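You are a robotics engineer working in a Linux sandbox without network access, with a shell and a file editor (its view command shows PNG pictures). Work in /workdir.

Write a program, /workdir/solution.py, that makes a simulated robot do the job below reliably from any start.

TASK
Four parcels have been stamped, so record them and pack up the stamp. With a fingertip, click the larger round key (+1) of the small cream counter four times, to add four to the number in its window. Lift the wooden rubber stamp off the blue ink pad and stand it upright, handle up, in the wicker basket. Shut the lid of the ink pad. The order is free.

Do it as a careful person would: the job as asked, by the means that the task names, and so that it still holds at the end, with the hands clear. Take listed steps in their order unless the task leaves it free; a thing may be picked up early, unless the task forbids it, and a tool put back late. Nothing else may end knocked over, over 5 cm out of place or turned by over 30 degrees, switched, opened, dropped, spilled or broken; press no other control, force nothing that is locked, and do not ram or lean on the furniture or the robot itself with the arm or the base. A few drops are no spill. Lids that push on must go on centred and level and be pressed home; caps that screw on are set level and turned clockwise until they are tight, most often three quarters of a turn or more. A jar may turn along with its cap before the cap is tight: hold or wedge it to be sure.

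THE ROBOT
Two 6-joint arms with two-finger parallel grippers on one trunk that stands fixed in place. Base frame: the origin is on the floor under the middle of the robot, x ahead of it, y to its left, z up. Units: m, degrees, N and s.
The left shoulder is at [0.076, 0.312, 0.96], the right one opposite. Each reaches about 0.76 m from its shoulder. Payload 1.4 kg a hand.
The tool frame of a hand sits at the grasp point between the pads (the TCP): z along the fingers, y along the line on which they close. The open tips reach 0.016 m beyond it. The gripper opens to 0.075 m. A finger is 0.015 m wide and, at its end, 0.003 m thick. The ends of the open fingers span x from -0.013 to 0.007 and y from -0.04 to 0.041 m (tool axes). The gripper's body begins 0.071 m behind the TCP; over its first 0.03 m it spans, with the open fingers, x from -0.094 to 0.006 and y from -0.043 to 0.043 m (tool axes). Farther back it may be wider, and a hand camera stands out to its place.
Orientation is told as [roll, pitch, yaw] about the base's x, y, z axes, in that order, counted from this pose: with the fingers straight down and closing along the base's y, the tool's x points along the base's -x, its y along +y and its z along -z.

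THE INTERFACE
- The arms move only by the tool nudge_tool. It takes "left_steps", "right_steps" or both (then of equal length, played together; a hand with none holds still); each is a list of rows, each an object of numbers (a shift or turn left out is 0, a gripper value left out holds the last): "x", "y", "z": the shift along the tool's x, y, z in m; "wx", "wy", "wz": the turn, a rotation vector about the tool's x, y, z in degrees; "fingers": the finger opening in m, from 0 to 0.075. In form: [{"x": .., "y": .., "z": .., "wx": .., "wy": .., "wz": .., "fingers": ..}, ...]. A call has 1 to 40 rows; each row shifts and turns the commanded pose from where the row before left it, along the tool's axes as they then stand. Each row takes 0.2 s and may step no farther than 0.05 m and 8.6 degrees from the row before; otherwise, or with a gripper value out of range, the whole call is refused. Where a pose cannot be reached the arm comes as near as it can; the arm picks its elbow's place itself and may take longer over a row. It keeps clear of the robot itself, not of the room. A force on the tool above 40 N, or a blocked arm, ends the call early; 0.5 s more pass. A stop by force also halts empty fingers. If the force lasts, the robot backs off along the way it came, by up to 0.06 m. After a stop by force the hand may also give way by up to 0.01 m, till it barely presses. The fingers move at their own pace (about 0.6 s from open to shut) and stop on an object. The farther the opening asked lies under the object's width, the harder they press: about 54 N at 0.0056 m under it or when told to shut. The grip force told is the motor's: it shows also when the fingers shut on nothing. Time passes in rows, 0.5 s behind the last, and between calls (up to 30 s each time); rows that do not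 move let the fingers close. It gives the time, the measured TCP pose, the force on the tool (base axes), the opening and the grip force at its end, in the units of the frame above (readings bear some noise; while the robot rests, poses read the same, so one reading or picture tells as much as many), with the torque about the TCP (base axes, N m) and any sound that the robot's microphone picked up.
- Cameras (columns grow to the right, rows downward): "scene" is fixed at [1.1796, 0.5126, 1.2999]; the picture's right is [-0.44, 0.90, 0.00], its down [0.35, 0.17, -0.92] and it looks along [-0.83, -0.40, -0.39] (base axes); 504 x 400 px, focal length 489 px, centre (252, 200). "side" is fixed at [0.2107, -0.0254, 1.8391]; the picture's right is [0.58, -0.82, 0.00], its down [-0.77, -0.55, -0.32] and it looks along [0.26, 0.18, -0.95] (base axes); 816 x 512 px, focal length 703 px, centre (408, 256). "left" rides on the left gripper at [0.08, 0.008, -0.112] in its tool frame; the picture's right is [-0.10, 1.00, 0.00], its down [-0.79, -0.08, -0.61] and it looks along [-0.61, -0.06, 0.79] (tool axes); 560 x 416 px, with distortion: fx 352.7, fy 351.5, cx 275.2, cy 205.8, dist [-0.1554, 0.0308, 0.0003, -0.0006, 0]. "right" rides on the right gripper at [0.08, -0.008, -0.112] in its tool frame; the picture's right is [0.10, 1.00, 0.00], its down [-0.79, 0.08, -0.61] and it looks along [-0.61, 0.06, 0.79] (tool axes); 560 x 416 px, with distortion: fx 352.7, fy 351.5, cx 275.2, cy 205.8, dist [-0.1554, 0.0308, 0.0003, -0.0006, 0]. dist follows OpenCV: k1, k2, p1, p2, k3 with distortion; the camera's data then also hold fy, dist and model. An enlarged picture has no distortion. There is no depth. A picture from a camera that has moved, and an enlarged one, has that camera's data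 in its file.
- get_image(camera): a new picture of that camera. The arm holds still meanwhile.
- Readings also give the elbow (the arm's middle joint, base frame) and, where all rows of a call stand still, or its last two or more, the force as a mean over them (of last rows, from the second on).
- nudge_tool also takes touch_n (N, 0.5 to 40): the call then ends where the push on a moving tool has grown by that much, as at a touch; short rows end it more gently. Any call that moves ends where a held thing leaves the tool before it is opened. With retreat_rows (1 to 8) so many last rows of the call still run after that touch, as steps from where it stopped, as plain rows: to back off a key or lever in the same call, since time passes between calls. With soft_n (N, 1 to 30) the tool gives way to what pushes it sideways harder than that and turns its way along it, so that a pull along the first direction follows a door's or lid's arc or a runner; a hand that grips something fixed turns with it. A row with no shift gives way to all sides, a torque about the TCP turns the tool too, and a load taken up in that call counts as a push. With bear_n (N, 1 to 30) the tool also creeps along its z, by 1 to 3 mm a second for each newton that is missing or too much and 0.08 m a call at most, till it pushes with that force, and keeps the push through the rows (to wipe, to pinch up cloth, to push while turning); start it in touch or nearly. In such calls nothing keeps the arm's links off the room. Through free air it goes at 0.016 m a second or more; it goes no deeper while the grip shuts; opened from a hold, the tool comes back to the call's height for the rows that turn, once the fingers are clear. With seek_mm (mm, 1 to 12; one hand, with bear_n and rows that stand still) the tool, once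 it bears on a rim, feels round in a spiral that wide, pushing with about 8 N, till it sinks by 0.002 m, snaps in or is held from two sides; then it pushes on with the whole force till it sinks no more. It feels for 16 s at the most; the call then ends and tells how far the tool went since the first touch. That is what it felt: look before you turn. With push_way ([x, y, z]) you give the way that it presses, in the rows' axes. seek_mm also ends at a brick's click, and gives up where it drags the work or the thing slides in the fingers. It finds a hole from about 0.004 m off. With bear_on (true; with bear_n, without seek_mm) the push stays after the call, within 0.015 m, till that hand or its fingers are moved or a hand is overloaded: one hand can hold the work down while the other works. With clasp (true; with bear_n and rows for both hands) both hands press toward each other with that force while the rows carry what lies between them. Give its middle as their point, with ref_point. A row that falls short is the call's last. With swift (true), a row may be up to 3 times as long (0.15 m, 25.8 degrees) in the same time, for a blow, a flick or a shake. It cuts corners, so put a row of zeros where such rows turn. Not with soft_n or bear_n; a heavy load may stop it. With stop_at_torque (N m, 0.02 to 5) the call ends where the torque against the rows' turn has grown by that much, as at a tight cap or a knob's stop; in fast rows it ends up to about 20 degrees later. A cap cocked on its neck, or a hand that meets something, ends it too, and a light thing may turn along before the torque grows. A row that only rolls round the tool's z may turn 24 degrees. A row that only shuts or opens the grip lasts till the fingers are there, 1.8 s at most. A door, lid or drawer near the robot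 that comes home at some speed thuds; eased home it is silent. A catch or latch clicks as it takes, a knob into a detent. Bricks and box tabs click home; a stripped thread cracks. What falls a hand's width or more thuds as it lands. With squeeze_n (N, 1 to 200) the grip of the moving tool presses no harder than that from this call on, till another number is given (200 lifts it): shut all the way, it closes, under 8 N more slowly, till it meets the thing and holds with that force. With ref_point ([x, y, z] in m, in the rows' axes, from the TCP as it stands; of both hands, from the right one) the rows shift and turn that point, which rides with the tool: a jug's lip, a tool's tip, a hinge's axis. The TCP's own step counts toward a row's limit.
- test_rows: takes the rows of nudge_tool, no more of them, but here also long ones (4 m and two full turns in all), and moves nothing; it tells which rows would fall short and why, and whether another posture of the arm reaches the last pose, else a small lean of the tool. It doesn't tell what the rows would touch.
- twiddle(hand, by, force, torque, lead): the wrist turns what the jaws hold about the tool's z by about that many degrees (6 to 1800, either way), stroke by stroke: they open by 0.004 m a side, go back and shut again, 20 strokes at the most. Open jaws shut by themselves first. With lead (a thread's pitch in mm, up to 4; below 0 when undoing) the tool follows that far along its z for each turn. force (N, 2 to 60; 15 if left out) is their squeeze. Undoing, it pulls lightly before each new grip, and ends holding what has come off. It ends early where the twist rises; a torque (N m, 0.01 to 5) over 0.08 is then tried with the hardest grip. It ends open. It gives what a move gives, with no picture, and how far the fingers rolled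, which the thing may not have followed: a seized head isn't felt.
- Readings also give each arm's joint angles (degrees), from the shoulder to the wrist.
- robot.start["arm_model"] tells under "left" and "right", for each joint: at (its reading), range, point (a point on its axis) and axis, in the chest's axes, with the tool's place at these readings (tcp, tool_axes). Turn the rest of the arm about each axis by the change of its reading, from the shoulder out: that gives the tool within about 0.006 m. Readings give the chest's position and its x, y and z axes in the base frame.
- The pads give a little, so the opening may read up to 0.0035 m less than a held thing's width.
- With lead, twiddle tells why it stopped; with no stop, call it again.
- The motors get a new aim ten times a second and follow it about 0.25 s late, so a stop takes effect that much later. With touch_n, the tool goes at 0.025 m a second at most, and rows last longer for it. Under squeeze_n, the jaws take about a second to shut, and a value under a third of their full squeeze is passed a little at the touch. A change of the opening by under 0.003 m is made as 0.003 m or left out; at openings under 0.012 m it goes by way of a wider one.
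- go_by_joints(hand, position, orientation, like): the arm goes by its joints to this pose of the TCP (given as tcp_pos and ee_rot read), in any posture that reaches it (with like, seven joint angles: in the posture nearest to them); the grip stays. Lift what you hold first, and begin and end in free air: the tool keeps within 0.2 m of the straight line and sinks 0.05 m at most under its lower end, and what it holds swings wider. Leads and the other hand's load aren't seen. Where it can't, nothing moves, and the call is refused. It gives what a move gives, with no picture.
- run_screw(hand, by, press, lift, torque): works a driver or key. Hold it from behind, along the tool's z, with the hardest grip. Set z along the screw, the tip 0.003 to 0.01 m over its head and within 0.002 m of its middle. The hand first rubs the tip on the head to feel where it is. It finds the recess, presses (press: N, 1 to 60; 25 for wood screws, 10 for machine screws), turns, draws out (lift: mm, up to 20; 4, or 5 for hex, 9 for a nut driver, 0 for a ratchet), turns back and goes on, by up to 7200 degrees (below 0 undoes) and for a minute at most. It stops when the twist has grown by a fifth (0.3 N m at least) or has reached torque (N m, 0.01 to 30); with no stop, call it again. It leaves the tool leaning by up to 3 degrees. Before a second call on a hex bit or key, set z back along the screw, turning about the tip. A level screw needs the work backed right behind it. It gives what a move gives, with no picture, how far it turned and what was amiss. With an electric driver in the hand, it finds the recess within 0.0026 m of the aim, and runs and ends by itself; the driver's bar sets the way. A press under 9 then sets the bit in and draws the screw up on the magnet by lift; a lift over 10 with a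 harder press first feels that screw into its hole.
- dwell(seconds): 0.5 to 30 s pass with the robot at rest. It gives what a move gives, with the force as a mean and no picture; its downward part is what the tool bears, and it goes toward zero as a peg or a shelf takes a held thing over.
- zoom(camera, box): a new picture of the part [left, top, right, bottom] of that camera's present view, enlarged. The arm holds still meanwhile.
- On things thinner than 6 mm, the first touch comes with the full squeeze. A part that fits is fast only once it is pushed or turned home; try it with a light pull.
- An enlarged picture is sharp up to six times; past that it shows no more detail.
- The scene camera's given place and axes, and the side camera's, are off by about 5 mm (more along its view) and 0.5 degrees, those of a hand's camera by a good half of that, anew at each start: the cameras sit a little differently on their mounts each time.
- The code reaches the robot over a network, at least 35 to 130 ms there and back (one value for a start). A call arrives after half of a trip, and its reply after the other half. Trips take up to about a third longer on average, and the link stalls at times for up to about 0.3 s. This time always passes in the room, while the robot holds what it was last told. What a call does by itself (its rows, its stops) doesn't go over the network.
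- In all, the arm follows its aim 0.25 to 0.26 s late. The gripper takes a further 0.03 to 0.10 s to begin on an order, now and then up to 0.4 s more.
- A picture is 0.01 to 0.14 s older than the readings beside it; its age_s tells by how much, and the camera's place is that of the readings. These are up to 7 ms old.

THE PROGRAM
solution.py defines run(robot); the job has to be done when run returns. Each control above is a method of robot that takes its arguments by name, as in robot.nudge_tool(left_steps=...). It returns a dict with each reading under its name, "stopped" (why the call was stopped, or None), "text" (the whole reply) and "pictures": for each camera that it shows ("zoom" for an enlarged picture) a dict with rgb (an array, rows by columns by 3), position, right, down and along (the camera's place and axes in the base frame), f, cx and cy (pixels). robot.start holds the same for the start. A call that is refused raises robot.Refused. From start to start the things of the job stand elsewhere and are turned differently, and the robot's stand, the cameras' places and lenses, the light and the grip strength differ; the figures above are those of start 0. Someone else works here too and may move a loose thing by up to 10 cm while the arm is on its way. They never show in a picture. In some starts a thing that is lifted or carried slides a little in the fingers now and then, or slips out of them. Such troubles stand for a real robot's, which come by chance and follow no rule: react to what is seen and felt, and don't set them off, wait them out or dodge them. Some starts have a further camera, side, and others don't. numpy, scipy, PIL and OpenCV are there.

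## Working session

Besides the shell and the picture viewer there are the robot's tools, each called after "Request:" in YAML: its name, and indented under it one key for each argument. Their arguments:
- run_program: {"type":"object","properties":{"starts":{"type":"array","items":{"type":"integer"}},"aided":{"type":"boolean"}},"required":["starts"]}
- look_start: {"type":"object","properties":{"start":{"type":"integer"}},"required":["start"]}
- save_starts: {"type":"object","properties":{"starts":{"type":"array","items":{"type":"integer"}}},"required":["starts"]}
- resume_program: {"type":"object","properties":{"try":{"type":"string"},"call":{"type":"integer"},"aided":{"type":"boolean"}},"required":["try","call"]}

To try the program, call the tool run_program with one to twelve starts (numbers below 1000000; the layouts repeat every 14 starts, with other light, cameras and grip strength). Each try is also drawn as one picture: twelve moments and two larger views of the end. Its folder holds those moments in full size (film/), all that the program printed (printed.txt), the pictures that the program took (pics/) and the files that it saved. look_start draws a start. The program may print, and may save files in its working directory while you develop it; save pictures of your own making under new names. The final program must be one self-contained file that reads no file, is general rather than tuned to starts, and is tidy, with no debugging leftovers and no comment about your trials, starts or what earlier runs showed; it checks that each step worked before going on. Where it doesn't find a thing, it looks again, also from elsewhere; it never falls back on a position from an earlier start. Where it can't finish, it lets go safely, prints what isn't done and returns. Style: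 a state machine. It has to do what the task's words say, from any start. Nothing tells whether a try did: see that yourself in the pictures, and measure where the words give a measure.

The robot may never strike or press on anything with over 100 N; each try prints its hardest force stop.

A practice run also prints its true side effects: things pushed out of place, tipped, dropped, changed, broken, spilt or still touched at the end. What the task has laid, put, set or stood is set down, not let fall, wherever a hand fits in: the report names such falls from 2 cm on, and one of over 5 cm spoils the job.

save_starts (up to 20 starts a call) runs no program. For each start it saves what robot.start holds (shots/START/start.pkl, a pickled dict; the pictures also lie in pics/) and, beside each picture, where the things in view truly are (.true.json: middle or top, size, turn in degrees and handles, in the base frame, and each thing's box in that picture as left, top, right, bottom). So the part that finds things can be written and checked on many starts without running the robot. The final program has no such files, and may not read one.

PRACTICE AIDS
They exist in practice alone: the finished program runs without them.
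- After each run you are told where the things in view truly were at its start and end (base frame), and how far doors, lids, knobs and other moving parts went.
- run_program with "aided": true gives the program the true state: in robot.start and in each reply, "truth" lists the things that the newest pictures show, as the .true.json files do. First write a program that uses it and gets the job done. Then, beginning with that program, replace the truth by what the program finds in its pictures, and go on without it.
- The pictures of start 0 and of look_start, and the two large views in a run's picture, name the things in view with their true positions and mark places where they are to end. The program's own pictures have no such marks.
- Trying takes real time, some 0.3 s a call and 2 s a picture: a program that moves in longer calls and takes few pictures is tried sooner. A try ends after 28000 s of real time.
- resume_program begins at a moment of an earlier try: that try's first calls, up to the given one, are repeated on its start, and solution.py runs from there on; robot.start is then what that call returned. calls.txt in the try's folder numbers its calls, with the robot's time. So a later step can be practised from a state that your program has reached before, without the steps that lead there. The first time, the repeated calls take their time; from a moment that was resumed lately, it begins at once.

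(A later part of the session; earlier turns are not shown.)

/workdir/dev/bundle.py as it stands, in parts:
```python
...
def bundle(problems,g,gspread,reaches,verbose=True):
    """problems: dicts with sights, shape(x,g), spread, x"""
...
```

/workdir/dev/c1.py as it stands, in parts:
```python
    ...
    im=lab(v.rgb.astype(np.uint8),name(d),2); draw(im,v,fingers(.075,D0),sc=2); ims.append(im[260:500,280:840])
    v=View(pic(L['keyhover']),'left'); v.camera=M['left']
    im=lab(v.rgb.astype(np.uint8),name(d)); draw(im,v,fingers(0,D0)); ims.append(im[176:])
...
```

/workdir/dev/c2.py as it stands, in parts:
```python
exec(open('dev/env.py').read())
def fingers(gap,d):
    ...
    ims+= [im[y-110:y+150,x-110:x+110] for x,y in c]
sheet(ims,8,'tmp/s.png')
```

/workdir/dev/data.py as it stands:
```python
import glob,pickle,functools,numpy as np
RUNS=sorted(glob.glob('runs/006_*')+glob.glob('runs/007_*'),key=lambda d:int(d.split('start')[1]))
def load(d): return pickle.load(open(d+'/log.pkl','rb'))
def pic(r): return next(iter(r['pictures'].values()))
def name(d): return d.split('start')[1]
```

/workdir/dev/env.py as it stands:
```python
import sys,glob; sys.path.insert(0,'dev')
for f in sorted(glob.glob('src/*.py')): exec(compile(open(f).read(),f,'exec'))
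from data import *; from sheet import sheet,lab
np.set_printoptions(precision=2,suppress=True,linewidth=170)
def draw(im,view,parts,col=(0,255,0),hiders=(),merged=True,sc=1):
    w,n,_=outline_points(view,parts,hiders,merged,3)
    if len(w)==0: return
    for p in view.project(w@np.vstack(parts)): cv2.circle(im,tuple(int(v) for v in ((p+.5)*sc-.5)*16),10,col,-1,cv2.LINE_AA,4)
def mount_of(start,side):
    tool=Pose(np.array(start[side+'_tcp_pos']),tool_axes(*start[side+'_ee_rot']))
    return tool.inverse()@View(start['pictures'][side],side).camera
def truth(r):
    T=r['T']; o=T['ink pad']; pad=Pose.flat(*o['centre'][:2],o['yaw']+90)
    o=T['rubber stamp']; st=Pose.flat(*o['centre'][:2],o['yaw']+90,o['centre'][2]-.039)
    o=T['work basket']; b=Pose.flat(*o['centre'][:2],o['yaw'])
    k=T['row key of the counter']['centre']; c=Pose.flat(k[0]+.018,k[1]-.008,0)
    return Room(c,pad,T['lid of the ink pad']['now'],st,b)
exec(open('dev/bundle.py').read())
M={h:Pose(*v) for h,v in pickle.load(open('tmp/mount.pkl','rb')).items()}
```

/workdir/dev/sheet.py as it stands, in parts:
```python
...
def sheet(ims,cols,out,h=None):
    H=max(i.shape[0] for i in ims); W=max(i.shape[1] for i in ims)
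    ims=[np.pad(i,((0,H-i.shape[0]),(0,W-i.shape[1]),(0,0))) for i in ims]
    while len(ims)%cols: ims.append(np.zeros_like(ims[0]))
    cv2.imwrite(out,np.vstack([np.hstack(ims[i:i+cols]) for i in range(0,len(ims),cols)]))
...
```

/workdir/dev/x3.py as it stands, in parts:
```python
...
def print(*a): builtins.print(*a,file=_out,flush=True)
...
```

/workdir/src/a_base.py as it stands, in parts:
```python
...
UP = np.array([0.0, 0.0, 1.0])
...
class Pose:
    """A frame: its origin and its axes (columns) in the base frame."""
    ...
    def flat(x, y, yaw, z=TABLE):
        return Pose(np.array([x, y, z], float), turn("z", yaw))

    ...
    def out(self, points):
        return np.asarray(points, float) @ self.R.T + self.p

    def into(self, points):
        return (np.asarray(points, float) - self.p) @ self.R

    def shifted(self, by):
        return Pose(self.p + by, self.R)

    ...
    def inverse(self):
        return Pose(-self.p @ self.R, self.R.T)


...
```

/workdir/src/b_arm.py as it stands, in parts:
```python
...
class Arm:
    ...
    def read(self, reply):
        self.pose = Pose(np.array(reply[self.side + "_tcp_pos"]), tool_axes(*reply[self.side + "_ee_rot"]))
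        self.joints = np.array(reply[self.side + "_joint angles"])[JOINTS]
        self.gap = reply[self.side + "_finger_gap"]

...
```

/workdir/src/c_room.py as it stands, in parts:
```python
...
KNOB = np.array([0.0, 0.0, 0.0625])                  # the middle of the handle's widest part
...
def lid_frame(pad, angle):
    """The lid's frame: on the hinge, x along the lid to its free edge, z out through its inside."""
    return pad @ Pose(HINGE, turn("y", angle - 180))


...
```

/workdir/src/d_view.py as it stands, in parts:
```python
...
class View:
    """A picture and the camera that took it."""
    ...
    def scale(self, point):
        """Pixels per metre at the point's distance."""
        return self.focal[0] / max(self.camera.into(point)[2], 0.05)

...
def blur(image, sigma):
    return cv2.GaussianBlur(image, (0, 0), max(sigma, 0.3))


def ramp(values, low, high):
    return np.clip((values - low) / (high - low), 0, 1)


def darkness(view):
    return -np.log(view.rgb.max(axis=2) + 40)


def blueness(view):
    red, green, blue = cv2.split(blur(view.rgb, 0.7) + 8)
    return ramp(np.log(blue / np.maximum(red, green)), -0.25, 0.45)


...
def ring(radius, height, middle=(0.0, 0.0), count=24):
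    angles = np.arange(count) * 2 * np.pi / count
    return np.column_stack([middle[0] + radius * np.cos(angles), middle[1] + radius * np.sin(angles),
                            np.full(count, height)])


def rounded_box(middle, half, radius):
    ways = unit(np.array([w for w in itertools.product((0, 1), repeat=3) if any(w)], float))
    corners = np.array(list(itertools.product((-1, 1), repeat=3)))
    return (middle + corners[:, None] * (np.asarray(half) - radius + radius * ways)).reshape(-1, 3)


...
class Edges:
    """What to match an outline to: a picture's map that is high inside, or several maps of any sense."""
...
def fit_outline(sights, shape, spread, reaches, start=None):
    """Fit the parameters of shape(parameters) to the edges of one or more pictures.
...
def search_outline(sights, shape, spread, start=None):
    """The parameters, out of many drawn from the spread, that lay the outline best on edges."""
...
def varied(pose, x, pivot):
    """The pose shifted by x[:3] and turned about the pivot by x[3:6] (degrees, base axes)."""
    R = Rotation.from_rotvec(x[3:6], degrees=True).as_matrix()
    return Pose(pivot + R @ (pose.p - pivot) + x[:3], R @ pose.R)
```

```bash
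cd /workdir && cat >> dev/env.py <<'EOF'
SH=pickle.load(open('tmp/shift.pkl','rb'))
def hview(d,r,h):
    """hand view with corrected camera, and the tool reading"""
    v=View(pic(r),h); tool=v.camera@M[h].inverse(); v.camera=v.camera.shifted(v.camera.R@SH[name(d)+h]); v.tool=tool; return v
def finger_parts(tool,gap):
    return [tool.out(np.array([(x,s*(gap/2+y),z) for xs,ys,z in(((-.007,.005),(0,.003),.016),((-.03,.006),(0,.009),-.014),((-.07,.007),(0,.034),-.06)) for x in xs for y in ys])) for s in(-1,1)]+[tool.out(rounded_box([-.045,0,-.085],[.052,.05,.02],.001))]
def u8(v): return v.rgb.astype(np.uint8)
EOF
cat > dev/c4.py <<'EOF'
exec(open('dev/env.py').read())
def rect(x0,x1,y0,y1,z): return np.array([(x0,y0,z),(x1,y0,z),(x1,y1,z),(x0,y1,z)])
def slab(half,z0,z1,r):
    return np.vstack([ring(r,z,(sx*(half[0]-r),sy*(half[1]-r)),16) for sx in(-1,1) for sy in(-1,1) for z in(z0,z1)])
K=(-.018,.008)
def marks(g):
    return [np.vstack([ring(g[0],.021,K,32),ring(g[0],g[1],K,32)]),ring(g[2],.021,K,32),ring(g[3],.021,K,32),
            np.vstack([ring(g[4],.021,(g[5],g[6])),ring(g[4],g[1],(g[5],g[6]))]),rect(g[7],g[8],g[9],g[10],g[1])]
def body(g): return [rounded_box([g[11],g[12],(g[1]-.02)+.01],[.04,.028,.01],g[13])]
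G=np.array([.0105,.0195,.0096,.0086,.006,-.024,-.016,.020,.034,-.018,.018,0,0,.006])
class Sub(Edges):
    def points(s,parts,spacing=4.0):
        w,n=Edges.points(s,parts[s.sel],spacing); off=sum(len(p) for p in parts[:s.sel.start]); W=np.zeros((len(w),sum(map(len,parts)))); W[:,off:off+w.shape[1]]=w; return W,n
def sub(sel,*a,**k): e=Sub(*a,**k); e.sel=sel; return e
probs=[]
for d in RUNS:
    L=dict(load(d))
    for t,gap in(('keyview',0),('keyhover',0)):
        v=hview(d,L[t],'left'); c=truth(L[t]).counter; H=finger_parts(v.tool,gap)
        lb=np.log(blur(v.rgb,.7)+20)
        S=[sub(slice(0,4),v,darkness(v),.4,H,(1,-1,1,1)),sub(slice(4,5),v,lb[...,2]-lb[...,0],.08,H),sub(slice(5,6),v,lb[...,2],.25,H)]
        def shape(x,g,c=c,v=v): T=varied(c,x,c.out([*K,.021])); return [T.out(p) for p in marks(g)+body(g)]
        P=dict(sights=S,shape=shape,spread=np.array([.006,.006,.006,3,3,3]),name=name(d)+t,v=v,c=c)
        f=lambda x:shape(x,G); x=search_outline([sub(slice(0,4),v,darkness(v),.4,H,(1,0,0,1))],f,P['spread']); P['x'],s=fit_outline(S,f,P['spread'],(10,6,4),x); probs.append(P)
g=bundle(probs,G,[.001]*13+[.002],(8,6,4,3,3,3))
for P in probs:
    T=varied(P['c'],P['x'],P['c'].out([*K,.021])); x=P['x']; v=P['v']
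    E=Rotation.from_rotvec(-x[3:],degrees=True).as_matrix()
    tcp=P['c'].out(T.into(v.tool.p))-v.tool.p
    print(P['name'],round(P['support'],2),'rot in tool',v.tool.R.T@-x[3:],'tcp err',tcp*1000)
ims=[]
for P in probs[:8]:
    v=P['v']; im=lab(u8(v),P['name']); p=P['shape'](P['x'],g); draw(im,v,p[:5],merged=False); draw(im,v,p[5:]); ims.append(im)
sheet(ims,4,'tmp/s.png')
EOF
time python3 dev/c4.py
```

```text
reach 8 med 0.48 sup 0.73 g [ 10.45  19.29   9.47   8.32   5.69 -24.   -15.75  19.82  33.58 -17.98  17.76   0.14  -0.13   6.62]
reach 6 med 0.3 sup 0.85 g [ 10.44  19.14   9.44   8.28   5.6  -23.93 -15.69  20.05  32.67 -17.98  17.7    0.26  -0.19   6.73]
reach 4 med 0.28 sup 0.89 g [ 10.44  19.09   9.43   8.27   5.58 -23.9  -15.68  20.15  32.19 -17.97  17.69   0.28  -0.2    6.76]
reach 3 med 0.26 sup 0.91 g [ 10.44  19.07   9.42   8.26   5.56 -23.9  -15.68  20.17  32.09 -17.97  17.68   0.28  -0.2    6.78]
reach 3 med 0.25 sup 0.91 g [ 10.44  19.07   9.42   8.26   5.56 -23.9  -15.68  20.18  32.07 -17.96  17.68   0.28  -0.21   6.79]
reach 3 med 0.24 sup 0.91 g [ 10.44  19.07   9.42   8.26   5.56 -23.9  -15.68  20.19  32.06 -17.96  17.68   0.27  -0.21   6.79]
0keyview 0.92 rot in tool [-1.48  0.54  0.25] tcp err [-2.55 -0.22 -2.93]
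0keyhover 0.95 rot in tool [-1.33  1.55  0.29] tcp err [-1.82  0.68 -2.07]
1keyview 0.85 rot in tool [-1.76 -0.32  0.69] tcp err [-2.16  0.78 -2.2 ]
1keyhover 0.92 rot in tool [-1.18  0.19  0.89] tcp err [-1.54  1.33 -0.35]
2keyview 0.9 rot in tool [ 0.4  -0.63  0.71] tcp err [-2.81 -0.44 -1.62]
2keyhover 0.94 rot in tool [0.3  0.34 0.73] tcp err [-1.75  0.27 -0.02]
4keyview 0.91 rot in tool [ 1.3  -0.26  1.43] tcp err [-3.04 -0.56 -1.7 ]
4keyhover 0.94 rot in tool [1.08 0.7  1.56] tcp err [-2.16 -0.31 -0.42]
5keyview 0.9 rot in tool [ 2.38  2.94 -2.48] tcp err [-2.9   5.47 -6.56]
5keyhover 0.95 rot in tool [ 2.64  3.63 -2.23] tcp err [-2.24  4.49 -4.77]
6keyview 0.85 rot in tool [-1.87 -1.22  0.59] tcp err [-1.36 -1.18 -1.42]
6keyhover 0.91 rot in tool [-1.69 -0.7   0.65] tcp err [-0.01 -0.67  0.31]
7keyview 0.91 rot in tool [ 0.29 -2.33  1.31] tcp err [-1.41 -0.37  0.26]
7keyhover 0.95 rot in tool [ 0.28 -1.87  1.15] tcp err [0.01 0.5  0.54]
8keyview 0.91 rot in tool [-2.61 -4.41  4.06] tcp err [-1.06 -5.02  3.42]
8keyhover 0.94 rot in tool [-2.68 -4.03  4.12] tcp err [ 0.4  -5.65  4.27]
9keyview 0.85 rot in tool [ 0.04 -4.01 -0.87] tcp err [-3.32 -2.54  1.03]
9keyhover 0.91 rot in tool [ 0.57 -3.28 -0.66] tcp err [-2.86 -2.79  2.57]
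10keyview 0.89 rot in tool [-0.58  3.97 -0.06] tcp err [-3.8   5.85 -6.96]
10keyhover 0.96 rot in tool [-0.17  4.85  0.22] tcp err [-3.7   5.56 -5.69]
11keyview 0.89 rot in tool [-1.92 -3.78 -1.73] tcp err [-2.87 -2.46  0.41]
11keyhover 0.91 rot in tool [-1.51 -3.06 -1.65] tcp err [-1.91 -1.81  1.79]
12keyview 0.91 rot in tool [ 1.78 -2.17 -1.33] tcp err [-1.67 -0.04  0.77]
12keyhover 0.94 rot in tool [ 1.54 -1.89 -1.43] tcp err [-0.54  1.23  1.28]
13keyview 0.9 rot in tool [-0.03 -1.08 -2.47] tcp err [-3.14  0.84 -2.1 ]
13keyhover 0.91 rot in tool [ 0.52 -0.21 -2.21] tcp err [-2.42  0.65 -0.3 ]
17keyview 0.9 rot in tool [-0.87 -0.61  4.61] tcp err [-1.26  0.18 -1.24]
17keyhover 0.93 rot in tool [-0.42  0.1   4.74] tcp err [-0.75  1.03  0.01]
real	0m14.355s
user	0m12.977s
sys	0m2.224s
```

View /workdir/tmp/s.png

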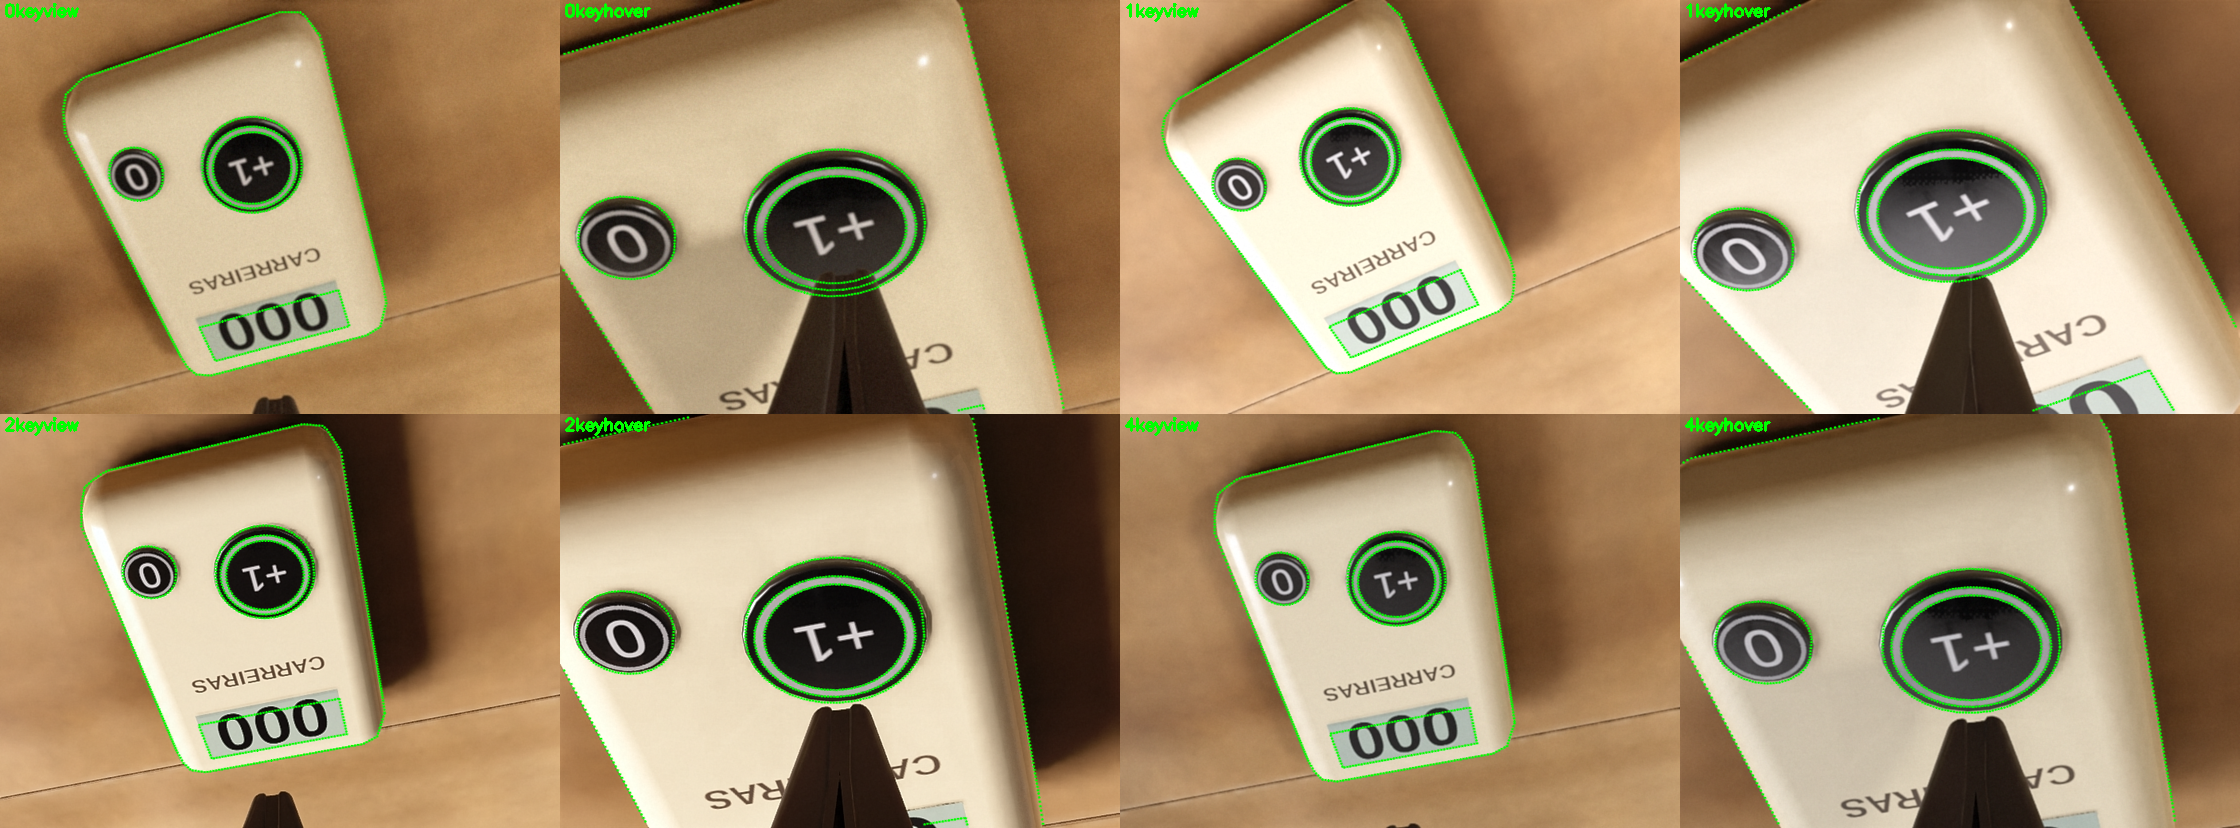

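```bash
cd /workdir && cat >> dev/env.py <<'EOF'
class Sub(Edges):
    def points(s,parts,spacing=4.0):
        w,n=Edges.points(s,parts[s.sel],spacing); off=sum(len(p) for p in parts[:s.sel.start]); W=np.zeros((len(w),sum(map(len,parts)))); W[:,off:off+w.shape[1]]=w; return W,n
def sub(sel,*a,**k): e=Sub(*a,**k); e.sel=sel; return e
def slab(mid,half,r):
    return np.vstack([ring(r,mid[2]+z*half[2],(mid[0]+sx*(half[0]-r),mid[1]+sy*(half[1]-r)),12) for sx in(-1,1) for sy in(-1,1) for z in(-1,1)])
EOF
cat > dev/c5.py <<'EOF'
exec(open('dev/env.py').read())
def padparts(g,lid):
    body=rounded_box([g[0],0,g[3]/2],[g[1],g[2],g[3]/2],g[4])
    l=lid_frame(Pose.flat(0,0,0,0),lid).out(rounded_box([(g[5]+g[6])/2,0,(g[7]+g[8])/2],[(g[6]-g[5])/2,g[9],(g[8]-g[7])/2],g[10]))
    return [body,l]
G=np.array([0,.035,.055,.009,.003,.001,.071,-.009,0,.055,.003])
probs=[]
for d in RUNS:
    L=dict(load(d))
    for t,gap in(('stampfar',.075),('stampnear',.075),('lidview',0),('lidshut',0),('lidabove',0),('high',.03)):
        h=[k for k in L[t]['pictures']][0]
        v=hview(d,L[t],h); R=truth(L[t]); H=finger_parts(v.tool,gap)+[R.stamp.out(rounded_box([0,0,.011],[.019,.034,.014],.001)),R.stamp.out(rounded_box([0,0,.055],[.02,.02,.027],.01))]
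        S=[Edges(v,blueness(v),.5,H)]
        def shape(x,g,R=R,v=v): T=varied(R.pad,x,v.tool.p); return [T.out(p) for p in padparts(g,R.lid)]
        P=dict(sights=S,shape=shape,spread=np.array([.004,.004,.004,2.5,2.5,2.5]),name=name(d)+t+h[0],v=v,c=R.pad,H=H)
        f=lambda x:shape(x,G); x=search_outline(S,f,P['spread']); P['x'],s=fit_outline(S,f,P['spread'],(8,5,4),x); probs.append(P)
g=bundle(probs,G,[.001]*11,(6,4,3,3,3))
for P in probs[:36]:
    x=P['x']; v=P['v']
    print(P['name'],round(P['support'],2),'rot in tool',v.tool.R.T@-x[3:],'tcp err',-x[:3]*1000)
ims=[]
for P in probs[:12]:
    v=P['v']; im=lab(u8(v),P['name']); p=P['shape'](P['x'],g); draw(im,v,p,hiders=P['H']); ims.append(im[:330])
sheet(ims,4,'tmp/s.png')
EOF
time python3 dev/c5.py
```

```text
reach 6 med 0.26 sup 0.84 g [ 1.48 34.57 54.76  9.56  2.9   1.03 71.   -9.97 -0.39 54.51  2.95]
reach 4 med 0.23 sup 0.87 g [  1.72  34.61  54.8    9.56   2.95   1.    71.11 -10.04  -0.44  54.51   3.  ]
reach 3 med 0.2 sup 0.87 g [  1.84  34.63  54.83   9.54   2.98   0.99  71.13 -10.09  -0.47  54.51   3.02]
reach 3 med 0.17 sup 0.88 g [  1.91  34.63  54.82   9.55   2.96   1.02  71.17 -10.12  -0.48  54.51   3.04]
reach 3 med 0.17 sup 0.88 g [  1.96  34.62  54.82   9.56   2.94   1.05  71.2  -10.14  -0.49  54.51   3.05]
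0stampfarr 0.99 rot in tool [ 0.31  0.75 -0.86] tcp err [-1.11 -1.79 -2.25]
0stampnearr 0.92 rot in tool [-0.2   0.86 -1.43] tcp err [-1.66 -1.15 -1.67]
0lidviewl 1.0 rot in tool [-2.19  2.28 -0.4 ] tcp err [-0.94  1.49 -3.5 ]
0lidshutl 0.94 rot in tool [-1.21  0.91  0.63] tcp err [-3.53  3.15 -4.85]
0lidabovel 0.94 rot in tool [-0.79 -0.04  1.08] tcp err [-2.82  0.57 -5.64]
0highr 0.98 rot in tool [ 0.16  1.06 -0.86] tcp err [-0.79 -1.18 -2.44]
1stampfarr 0.98 rot in tool [ 0.42 -0.97 -2.86] tcp err [-0.37  1.81  2.13]
1stampnearr 0.99 rot in tool [ 0.73 -0.78 -2.83] tcp err [0.04 1.73 1.07]
1lidviewr 0.8 rot in tool [ 0.52 -1.14 -2.91] tcp err [0.09 1.   1.01]
1lidshutr 0.7 rot in tool [-0.32 -0.9  -3.05] tcp err [-0.02  1.04  0.3 ]
1lidabover 1.0 rot in tool [ 1.62 -0.36 -2.42] tcp err [-0.91  3.34  1.1 ]
1highr 0.97 rot in tool [ 0.75 -0.97 -2.75] tcp err [0.68 1.04 0.62]
2stampfarr 0.99 rot in tool [ 2.41  2.85 -0.89] tcp err [-0.38 -4.05 -1.45]
2stampnearr 0.99 rot in tool [ 1.96  2.53 -1.4 ] tcp err [-0.87 -4.22 -1.92]
2lidviewr 0.76 rot in tool [ 2.65  2.28 -0.76] tcp err [-1.44 -3.83 -1.57]
2lidshutr 0.63 rot in tool [ 2.21  1.98 -1.47] tcp err [-2.65 -3.42 -2.82]
2lidabover 0.88 rot in tool [ 2.11  2.96 -0.99] tcp err [-0.37 -3.25 -2.22]
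2highr 1.0 rot in tool [ 2.26  2.78 -0.84] tcp err [-0.54 -3.2  -2.19]
4stampfarr 0.96 rot in tool [-1.66 -4.13 -1.06] tcp err [0.2  4.36 3.7 ]
4stampnearr 0.89 rot in tool [-1.57 -3.17 -1.48] tcp err [-0.95  8.23  3.75]
4lidviewl 0.86 rot in tool [0.29 0.92 0.9 ] tcp err [-1.99  1.93 -0.78]
4lidshutl 0.88 rot in tool [1.14 1.7  1.6 ] tcp err [-0.96  2.41 -0.86]
4lidabovel 0.94 rot in tool [0.53 1.04 1.26] tcp err [-1.19  2.67 -1.74]
4highr 0.83 rot in tool [-1.51 -4.06 -1.38] tcp err [0.61 4.4  3.04]
5stampfarr 1.0 rot in tool [-0.37 -2.75 -3.58] tcp err [1.23 4.37 1.26]
5stampnearr 1.0 rot in tool [-0.27 -2.48 -3.77] tcp err [0.49 6.3  1.58]
5lidviewl 0.81 rot in tool [-0.58  4.32 -3.03] tcp err [-1.09  5.   -6.73]
5lidshutl 0.95 rot in tool [-0.97  4.66 -2.38] tcp err [-4.87  7.24 -3.92]
5lidabovel 0.04 rot in tool [-0.23 -0.05 -0.02] tcp err [ 0.67  0.5  -0.13]
5highr 0.97 rot in tool [-0.25 -2.71 -3.69] tcp err [1.37 4.38 0.49]
6stampfarr 0.99 rot in tool [ 0.24 -1.92 -0.27] tcp err [0.83 1.52 1.92]
6stampnearr 0.99 rot in tool [ 0.52 -1.74 -0.39] tcp err [0.37 2.71 1.53]
6lidviewr 0.79 rot in tool [ 0.18 -2.19 -0.4 ] tcp err [0.81 1.38 1.57]
6lidshutr 0.86 rot in tool [-0.55 -2.19 -0.76] tcp err [0.32 1.68 1.13]
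6lidabover 1.0 rot in tool [ 0.47 -2.09 -0.1 ] tcp err [1.14 3.55 3.33]
6highr 0.98 rot in tool [ 0.67 -2.03 -0.29] tcp err [1.19 0.97 0.72]
real	0m17.947s
user	0m16.815s
sys	0m1.943s
```

View /workdir/tmp/s.png

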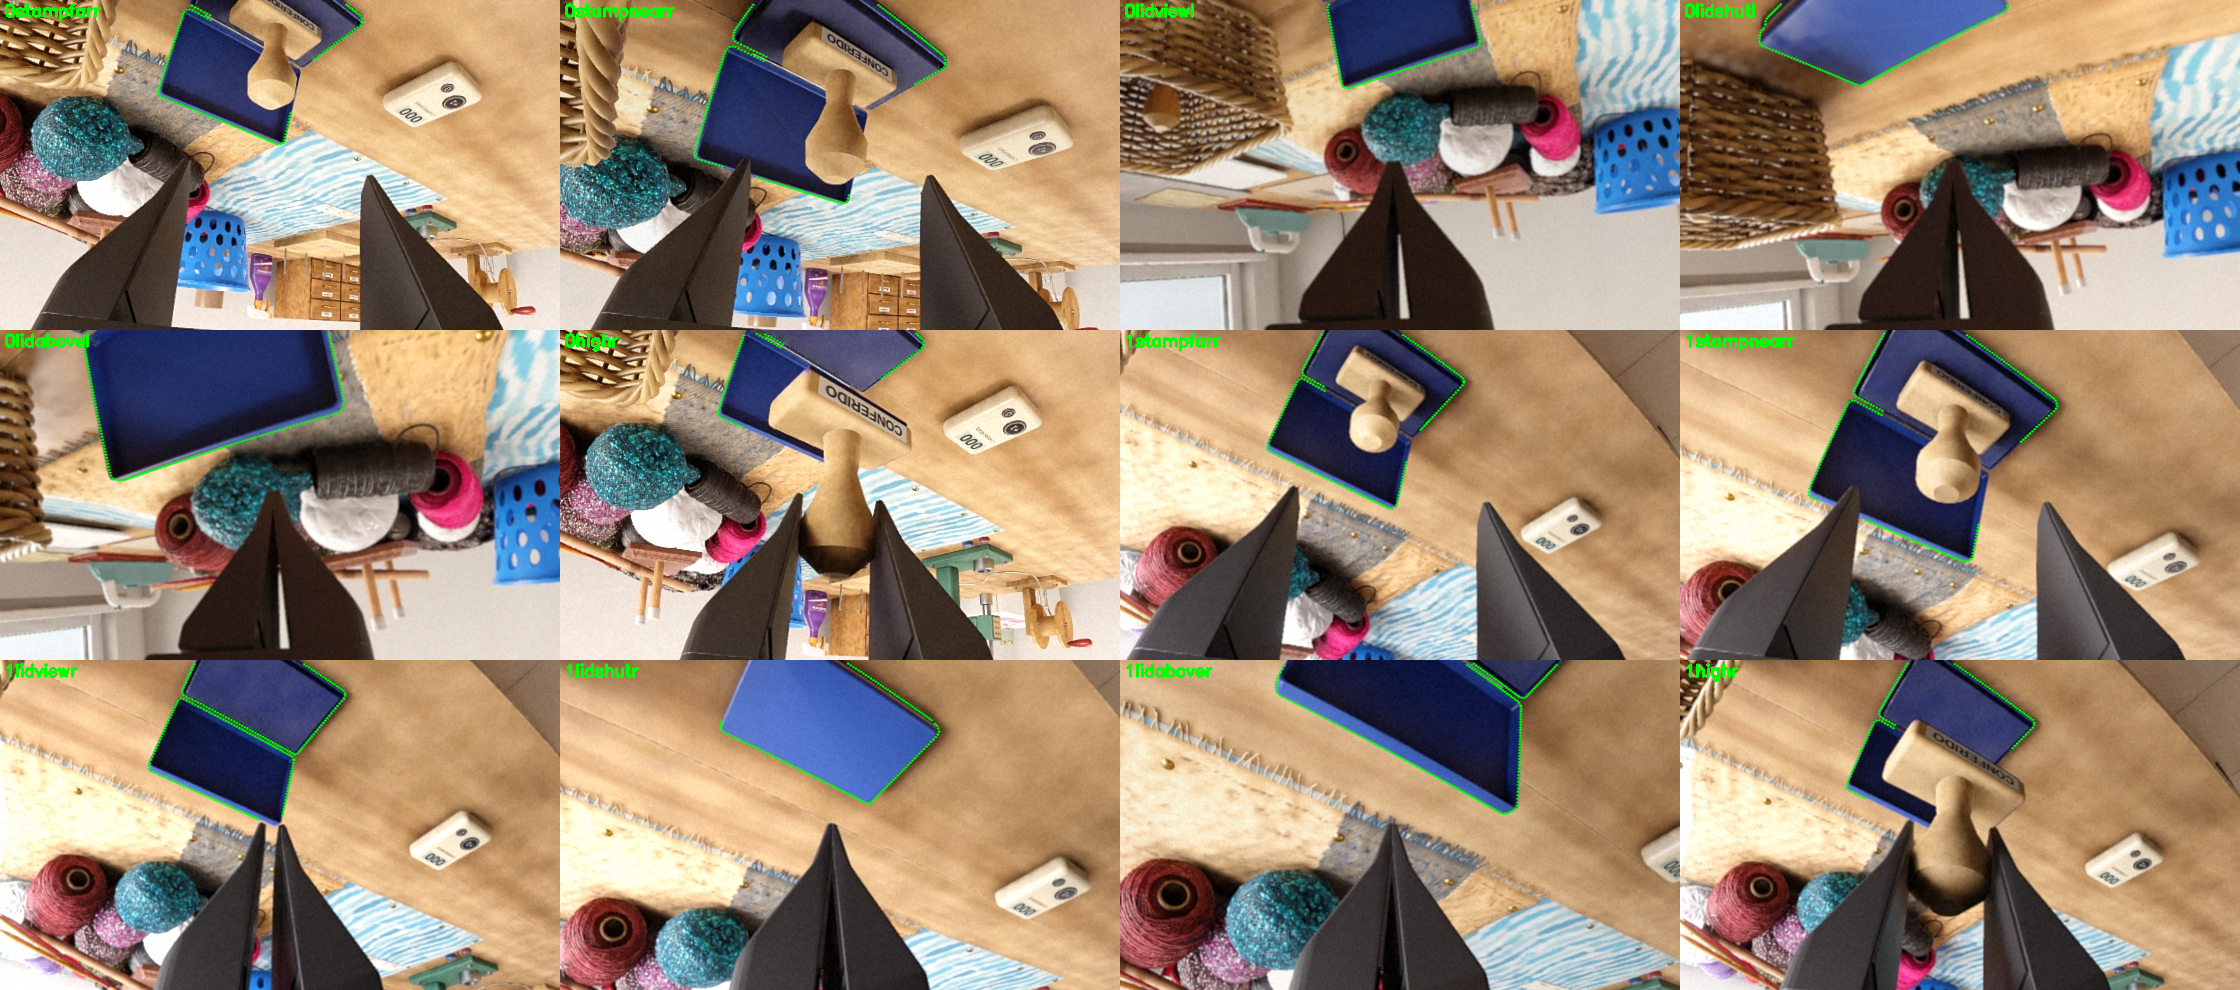

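```bash
cd /workdir && python3 - <<'EOF'
s=open('dev/c5.py').read()
s=s.replace("return [body,l]","return [body,l,rounded_box([.038,0,.007],[.007,.052,.005],.002)]").replace("[.001]*11","[1e-6]+[.001]*10")
s=s[:s.index('for P in probs[:36]')]+'''
A=np.array([np.r_[P['v'].tool.R.T@np.radians(-P['x'][3:]),P['v'].tool.R.T@-P['x'][:3]] for P in probs if P['support']>.7])
print('pivot back from x',np.polyfit(A[:,1],A[:,3],1),'y',np.polyfit(-A[:,0],A[:,4],1),'z',A[:,5].mean(),A[:,5].std())
pickle.dump({P['name']:P['x'] for P in probs},open('tmp/padfit.pkl','wb'))
'''
open('dev/c5.py','w').write(s)
EOF
python3 dev/c5.py
cat > dev/c6.py <<'EOF'
exec(open('dev/env.py').read())
PF=pickle.load(open('tmp/padfit.pkl','rb'))
Z=[.018,.026,.034,.042,.050,.057,.063,.069,.074,.078]
def stampparts(g):
    return [rounded_box([0,0,(g[2]+g[14])/2],[g[0],g[1],(g[2]-g[14])/2],g[3])]+[np.vstack([ring(g[4+i],Z[i]),ring(g[5+i],Z[i+1])]) for i in range(len(Z)-1)]
G=np.array([.016,.031,.021,.003,.009,.007,.0075,.009,.012,.0145,.0155,.0145,.011,.006,.002])
probs=[]
for d in RUNS:
    L=dict(load(d))
    for t,gap,k in(('stampnearz',.075,'stampnear'),('stampat',.075,'stampnear'),('stampfar',.075,'stampfar')):
        v=hview(d,L[t],'right'); R=truth(L[t]); H=finger_parts(v.tool,gap)
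        S=[Edges(v,-blueness(v),.5,H)]; c=varied(R.stamp,PF[name(d)+k+'r'],v.tool.p)
        def shape(x,g,c=c): T=varied(c,x,c.out(KNOB)); return [T.out(p) for p in stampparts(g)]
        P=dict(sights=S,shape=shape,spread=np.array([.002,.002,.002,1,1,1]),name=name(d)+t,v=v,H=H)
        f=lambda x:shape(x,G); P['x'],s=fit_outline(S,f,P['spread'],(12,8,5)); probs.append(P)
g=bundle(probs,G,[.001]*15,(8,6,4,3,3,3))
print(np.mean([P['x'] for P in probs],0)*[1e3,1e3,1e3,1,1,1],np.std([P['x'] for P in probs],0)*[1e3,1e3,1e3,1,1,1])
ims=[]
for P in probs[0:24:3]:
    v=P['v']; im=lab(u8(v),P['name']); p=P['shape'](P['x'],g); draw(im,v,p,hiders=P['H']); ims.append(im)
sheet(ims,4,'tmp/s.png')
EOF
time python3 dev/c6.py
```

```text
reach 6 med 0.21 sup 0.86 g [ 0.   33.75 54.75  9.55  2.6   0.97 70.64 -9.54 -0.06 54.52  2.81]
reach 4 med 0.23 sup 0.87 g [ 0.   33.56 54.78  9.47  2.56  0.91 70.62 -9.65 -0.04 54.48  2.77]
reach 3 med 0.2 sup 0.86 g [ 0.   33.46 54.81  9.39  2.54  0.92 70.63 -9.7  -0.08 54.48  2.77]
reach 3 med 0.18 sup 0.86 g [ 0.   33.4  54.82  9.37  2.52  0.94 70.64 -9.75 -0.11 54.48  2.77]
reach 3 med 0.18 sup 0.86 g [ 0.   33.35 54.83  9.38  2.52  0.95 70.65 -9.78 -0.14 54.48  2.77]
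pivot back from x [0.07 0.  ] y [0.08 0.  ] z 0.0002100968960361309 0.0017061994578168403
reach 8 med 0.66 sup 0.67 g [16.1  30.99 21.11  3.56  9.    7.04  7.42  9.17 12.06 14.83 15.8  14.82 11.35  6.69  2.32]
reach 6 med 0.68 sup 0.71 g [16.15 31.05 20.94  3.8   9.    7.06  7.43  9.26 12.1  15.05 15.93 14.88 11.4   6.89  2.27]
reach 4 med 0.6 sup 0.73 g [16.13 31.1  20.79  3.91  9.    7.15  7.47  9.28 12.13 15.15 16.   14.97 11.5   6.99  2.23]
reach 3 med 0.51 sup 0.72 g [16.1  31.15 20.66  3.99  9.    7.23  7.53  9.26 12.12 15.28 15.99 15.02 11.5   7.06  2.2 ]
reach 3 med 0.46 sup 0.72 g [16.08 31.18 20.53  4.03  9.    7.25  7.55  9.25 12.13 15.33 16.04 15.04 11.43  7.1   2.19]
reach 3 med 0.43 sup 0.73 g [16.08 31.19 20.39  4.05  9.    7.27  7.55  9.23 12.13 15.36 16.09 15.01 11.37  7.15  2.2 ]
[ 0.27 -0.25  0.2  -0.05  0.02  0.12] [0.57 0.5  0.56 0.16 0.19 0.23]
real	0m17.627s
user	0m17.387s
sys	0m0.412s
```

View /workdir/tmp/s.png

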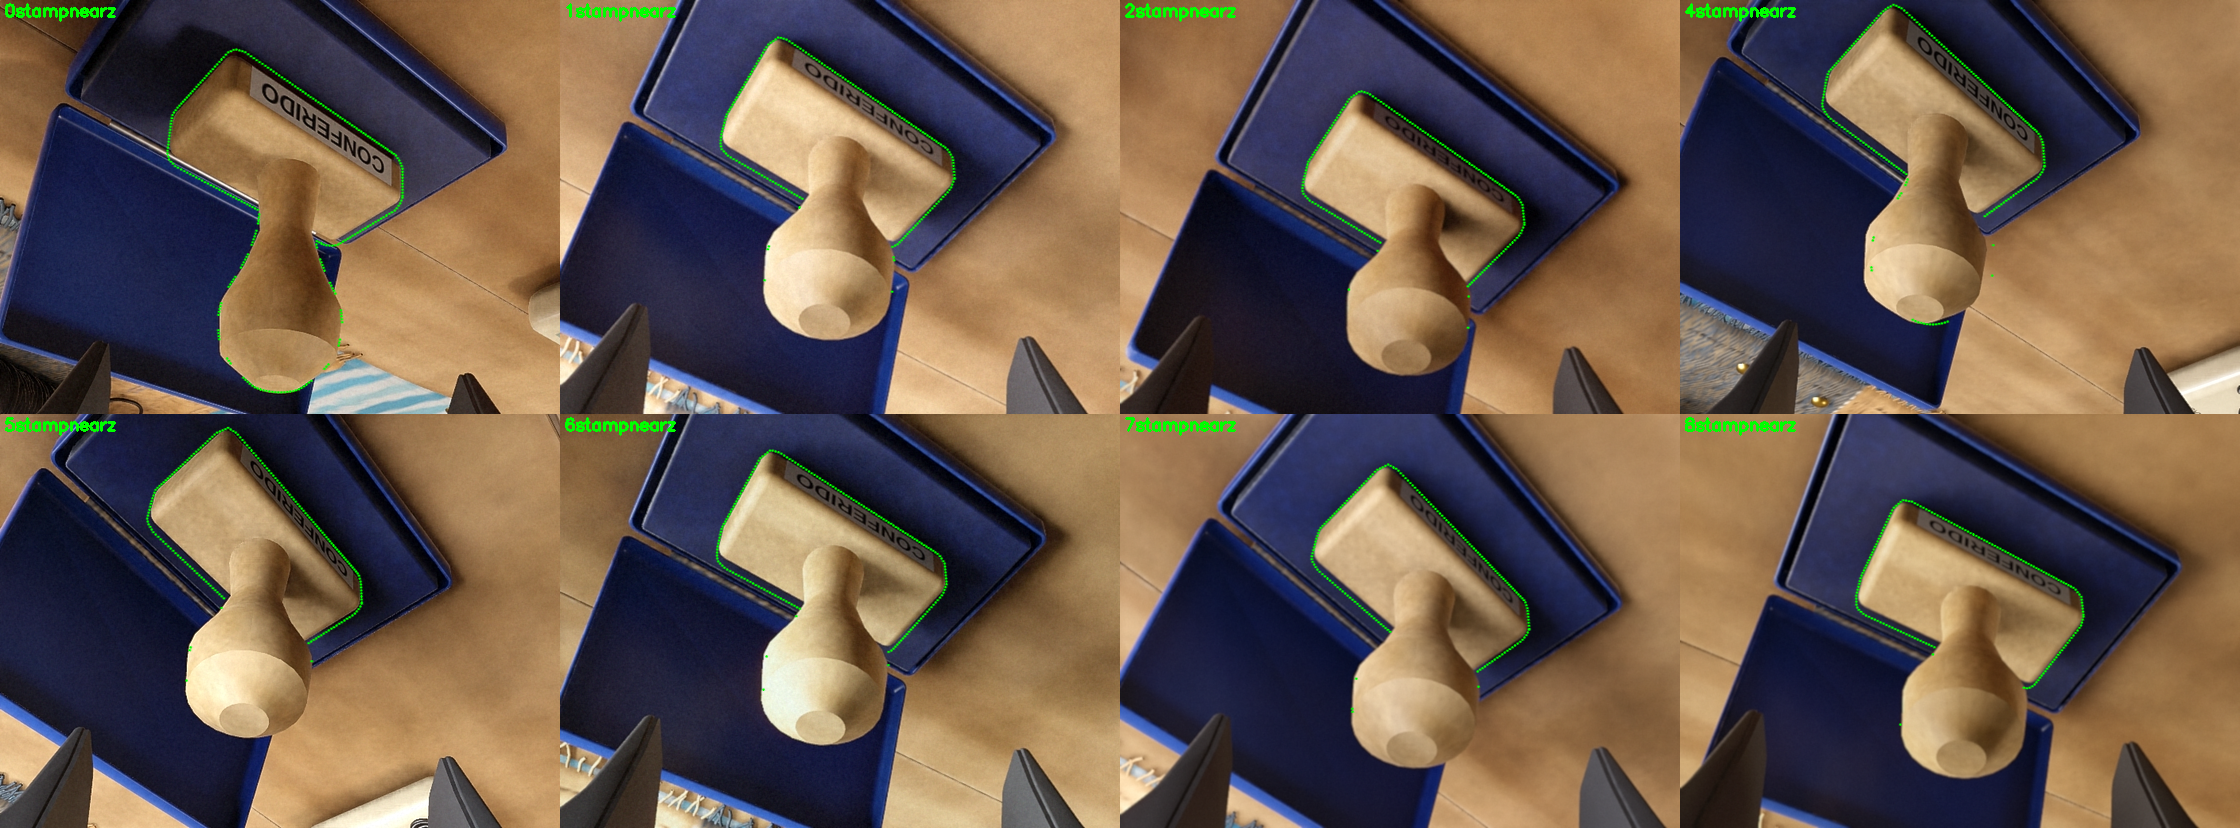

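```bash
cd /workdir && python3 - <<'EOF'
s=open('dev/c6.py').read()
a=s.index('Z=['); b=s.index('probs=[]')
s=s[:a]+'''def stampparts(g):
    return [rounded_box([0,0,(g[2]+g[14])/2],[g[0],g[1],(g[2]-g[14])/2],g[3]),np.vstack([ring(g[4],.018),ring(g[5],.046)]),np.vstack([ring(g[6],.04),ring(g[7],g[8]),ring(g[9],g[10]),ring(g[11],g[12])])]
G=np.array([.016,.031,.0205,.004,.0073,.008,.008,.0152,.058,.016,.068,.0065,.078,0,.002])
'''+s[b:]
open('dev/c6.py','w').write(s)
EOF
time python3 dev/c6.py
```

```text
reach 8 med 1.02 sup 0.6 g [16.06 31.2  19.85  4.15  7.25  8.1   8.16 15.89 58.44 15.84 69.27  6.87 78.4   0.    2.19]
reach 6 med 0.75 sup 0.7 g [16.03 31.31 19.3   4.17  7.33  8.1   8.26 16.13 58.65 15.61 69.99  6.79 78.56  0.    2.19]
reach 4 med 0.54 sup 0.77 g [15.99 31.37 18.98  4.12  7.38  8.1   8.3  16.23 58.74 15.44 70.39  6.59 78.73  0.    2.17]
reach 3 med 0.45 sup 0.79 g [15.97 31.39 18.85  4.09  7.4   8.11  8.31 16.28 58.76 15.36 70.57  6.42 78.85  0.    2.16]
reach 3 med 0.38 sup 0.8 g [15.95 31.4  18.75  4.07  7.44  8.12  8.32 16.29 58.77 15.33 70.67  6.3  78.93  0.    2.15]
reach 3 med 0.36 sup 0.81 g [15.93 31.41 18.68  4.05  7.46  8.12  8.33 16.3  58.77 15.31 70.73  6.23 79.    0.    2.16]
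[ 0.42 -0.23  0.25  0.14  0.22  0.11] [0.82 0.59 0.73 0.28 0.37 0.26]
real	0m7.787s
user	0m7.685s
sys	0m0.300s
```

View /workdir/tmp/s.png

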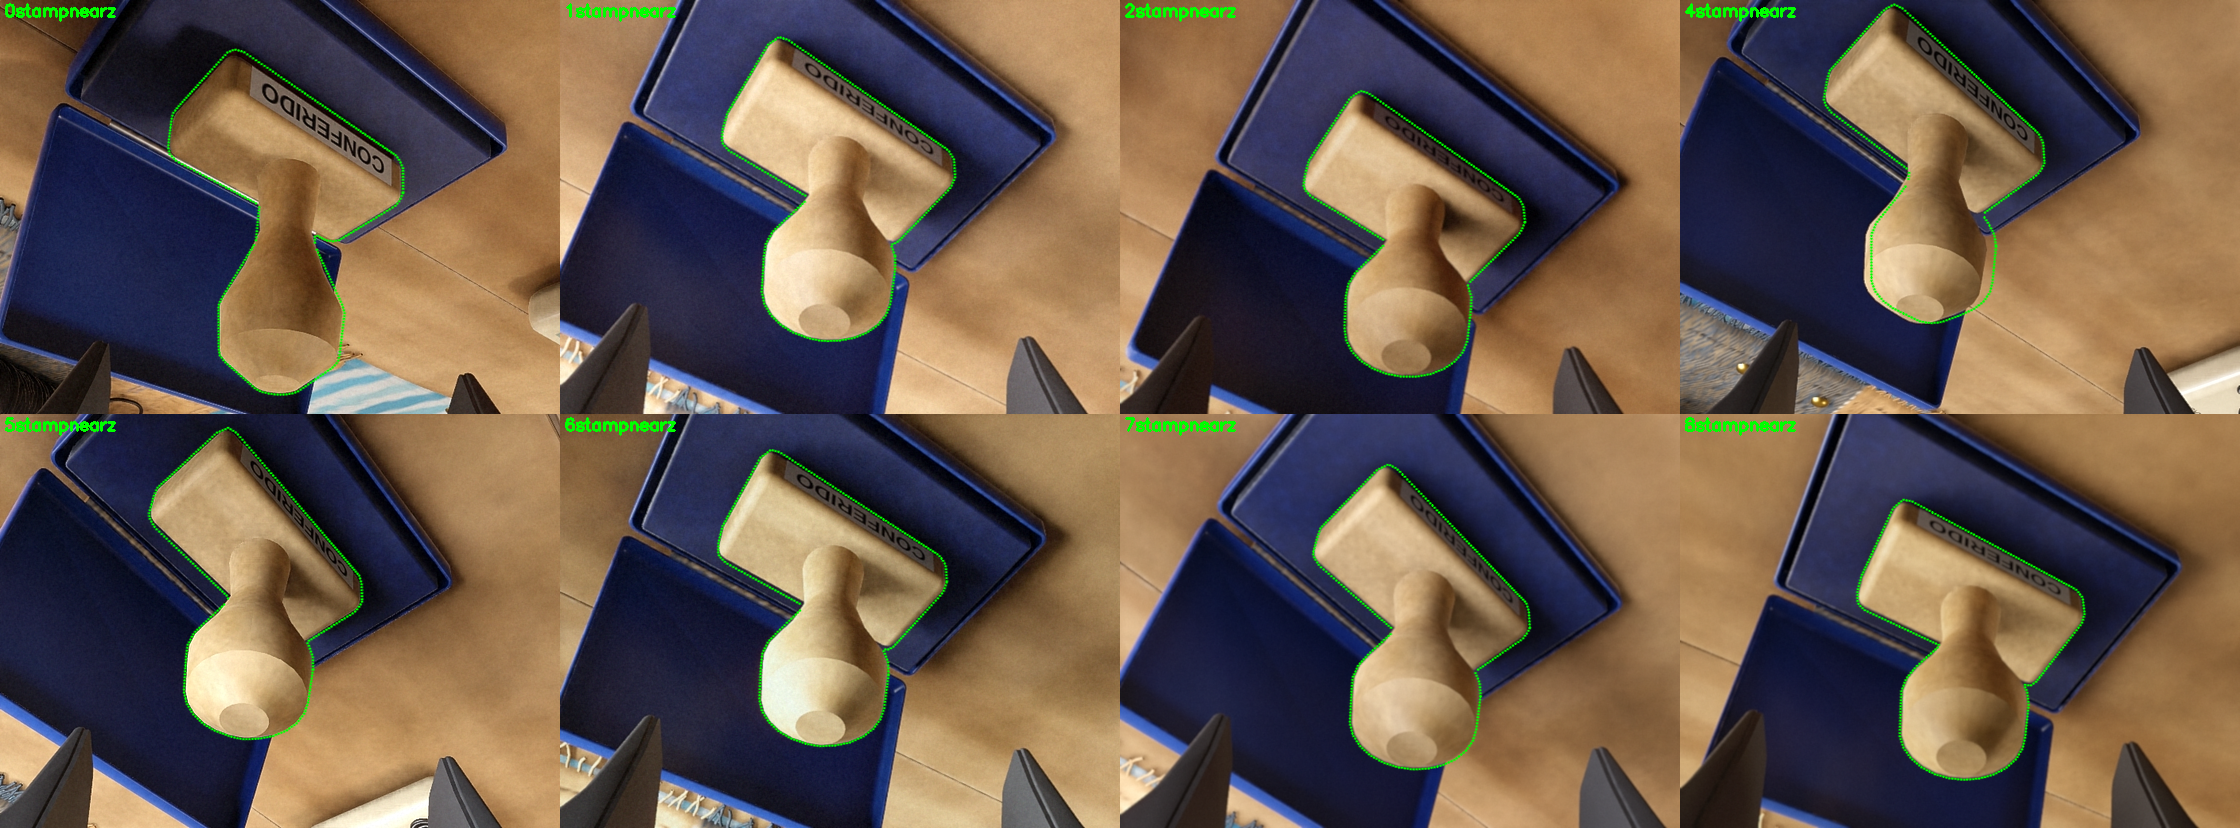

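```bash
cd /workdir && cat > dev/b1.py <<'EOF'
exec(open('dev/env.py').read())
def wicker(v,scale):
    red,green,blue=cv2.split(v.rgb)
    light=np.log(green+20)
    k=2*int(.004*scale)+3
    el=cv2.getStructuringElement(cv2.MORPH_ELLIPSE,(k,k))
    light=blur(light,.0004*scale)
    gaps=cv2.morphologyEx(light,cv2.MORPH_CLOSE,el)-light
    ridges=light-cv2.morphologyEx(light,cv2.MORPH_OPEN,el)
    s=max(1.2,.003*scale)
    rough=np.minimum(blur(gaps,s),blur(ridges,s))
    r,g,b=cv2.split(np.log(blur(v.rgb,s)+10))
    tan=ramp(r-b,.2,.4)*ramp((r-g)/np.maximum(r-b,.05),.7,.55)*ramp(r-g,-.02,.05)
    return ramp(rough,.03,.12),tan
ims=[]
for d in [RUNS[i] for i in(0,3,7,10)]:
    L=dict(load(d))
    for t,h in(('scene0','scene'),('side0','side'),('surveyR','right'),('over','right')):
        v=View(pic(L[t]),h); b=truth(L[t]).basket; r,tan=wicker(v,v.scale(b.p+UP*.06))
        f=400/v.rgb.shape[1]
        ims.append(np.vstack([lab(u8(v),name(d),f),lab(np.dstack([r*255,r*tan*255,r*tan*255]).astype(np.uint8),'',f)]))
sheet(ims[:12],6,'tmp/s.png')
EOF
time python3 dev/b1.py
```

```text
real	0m2.454s
user	0m2.350s
sys	0m0.378s
```

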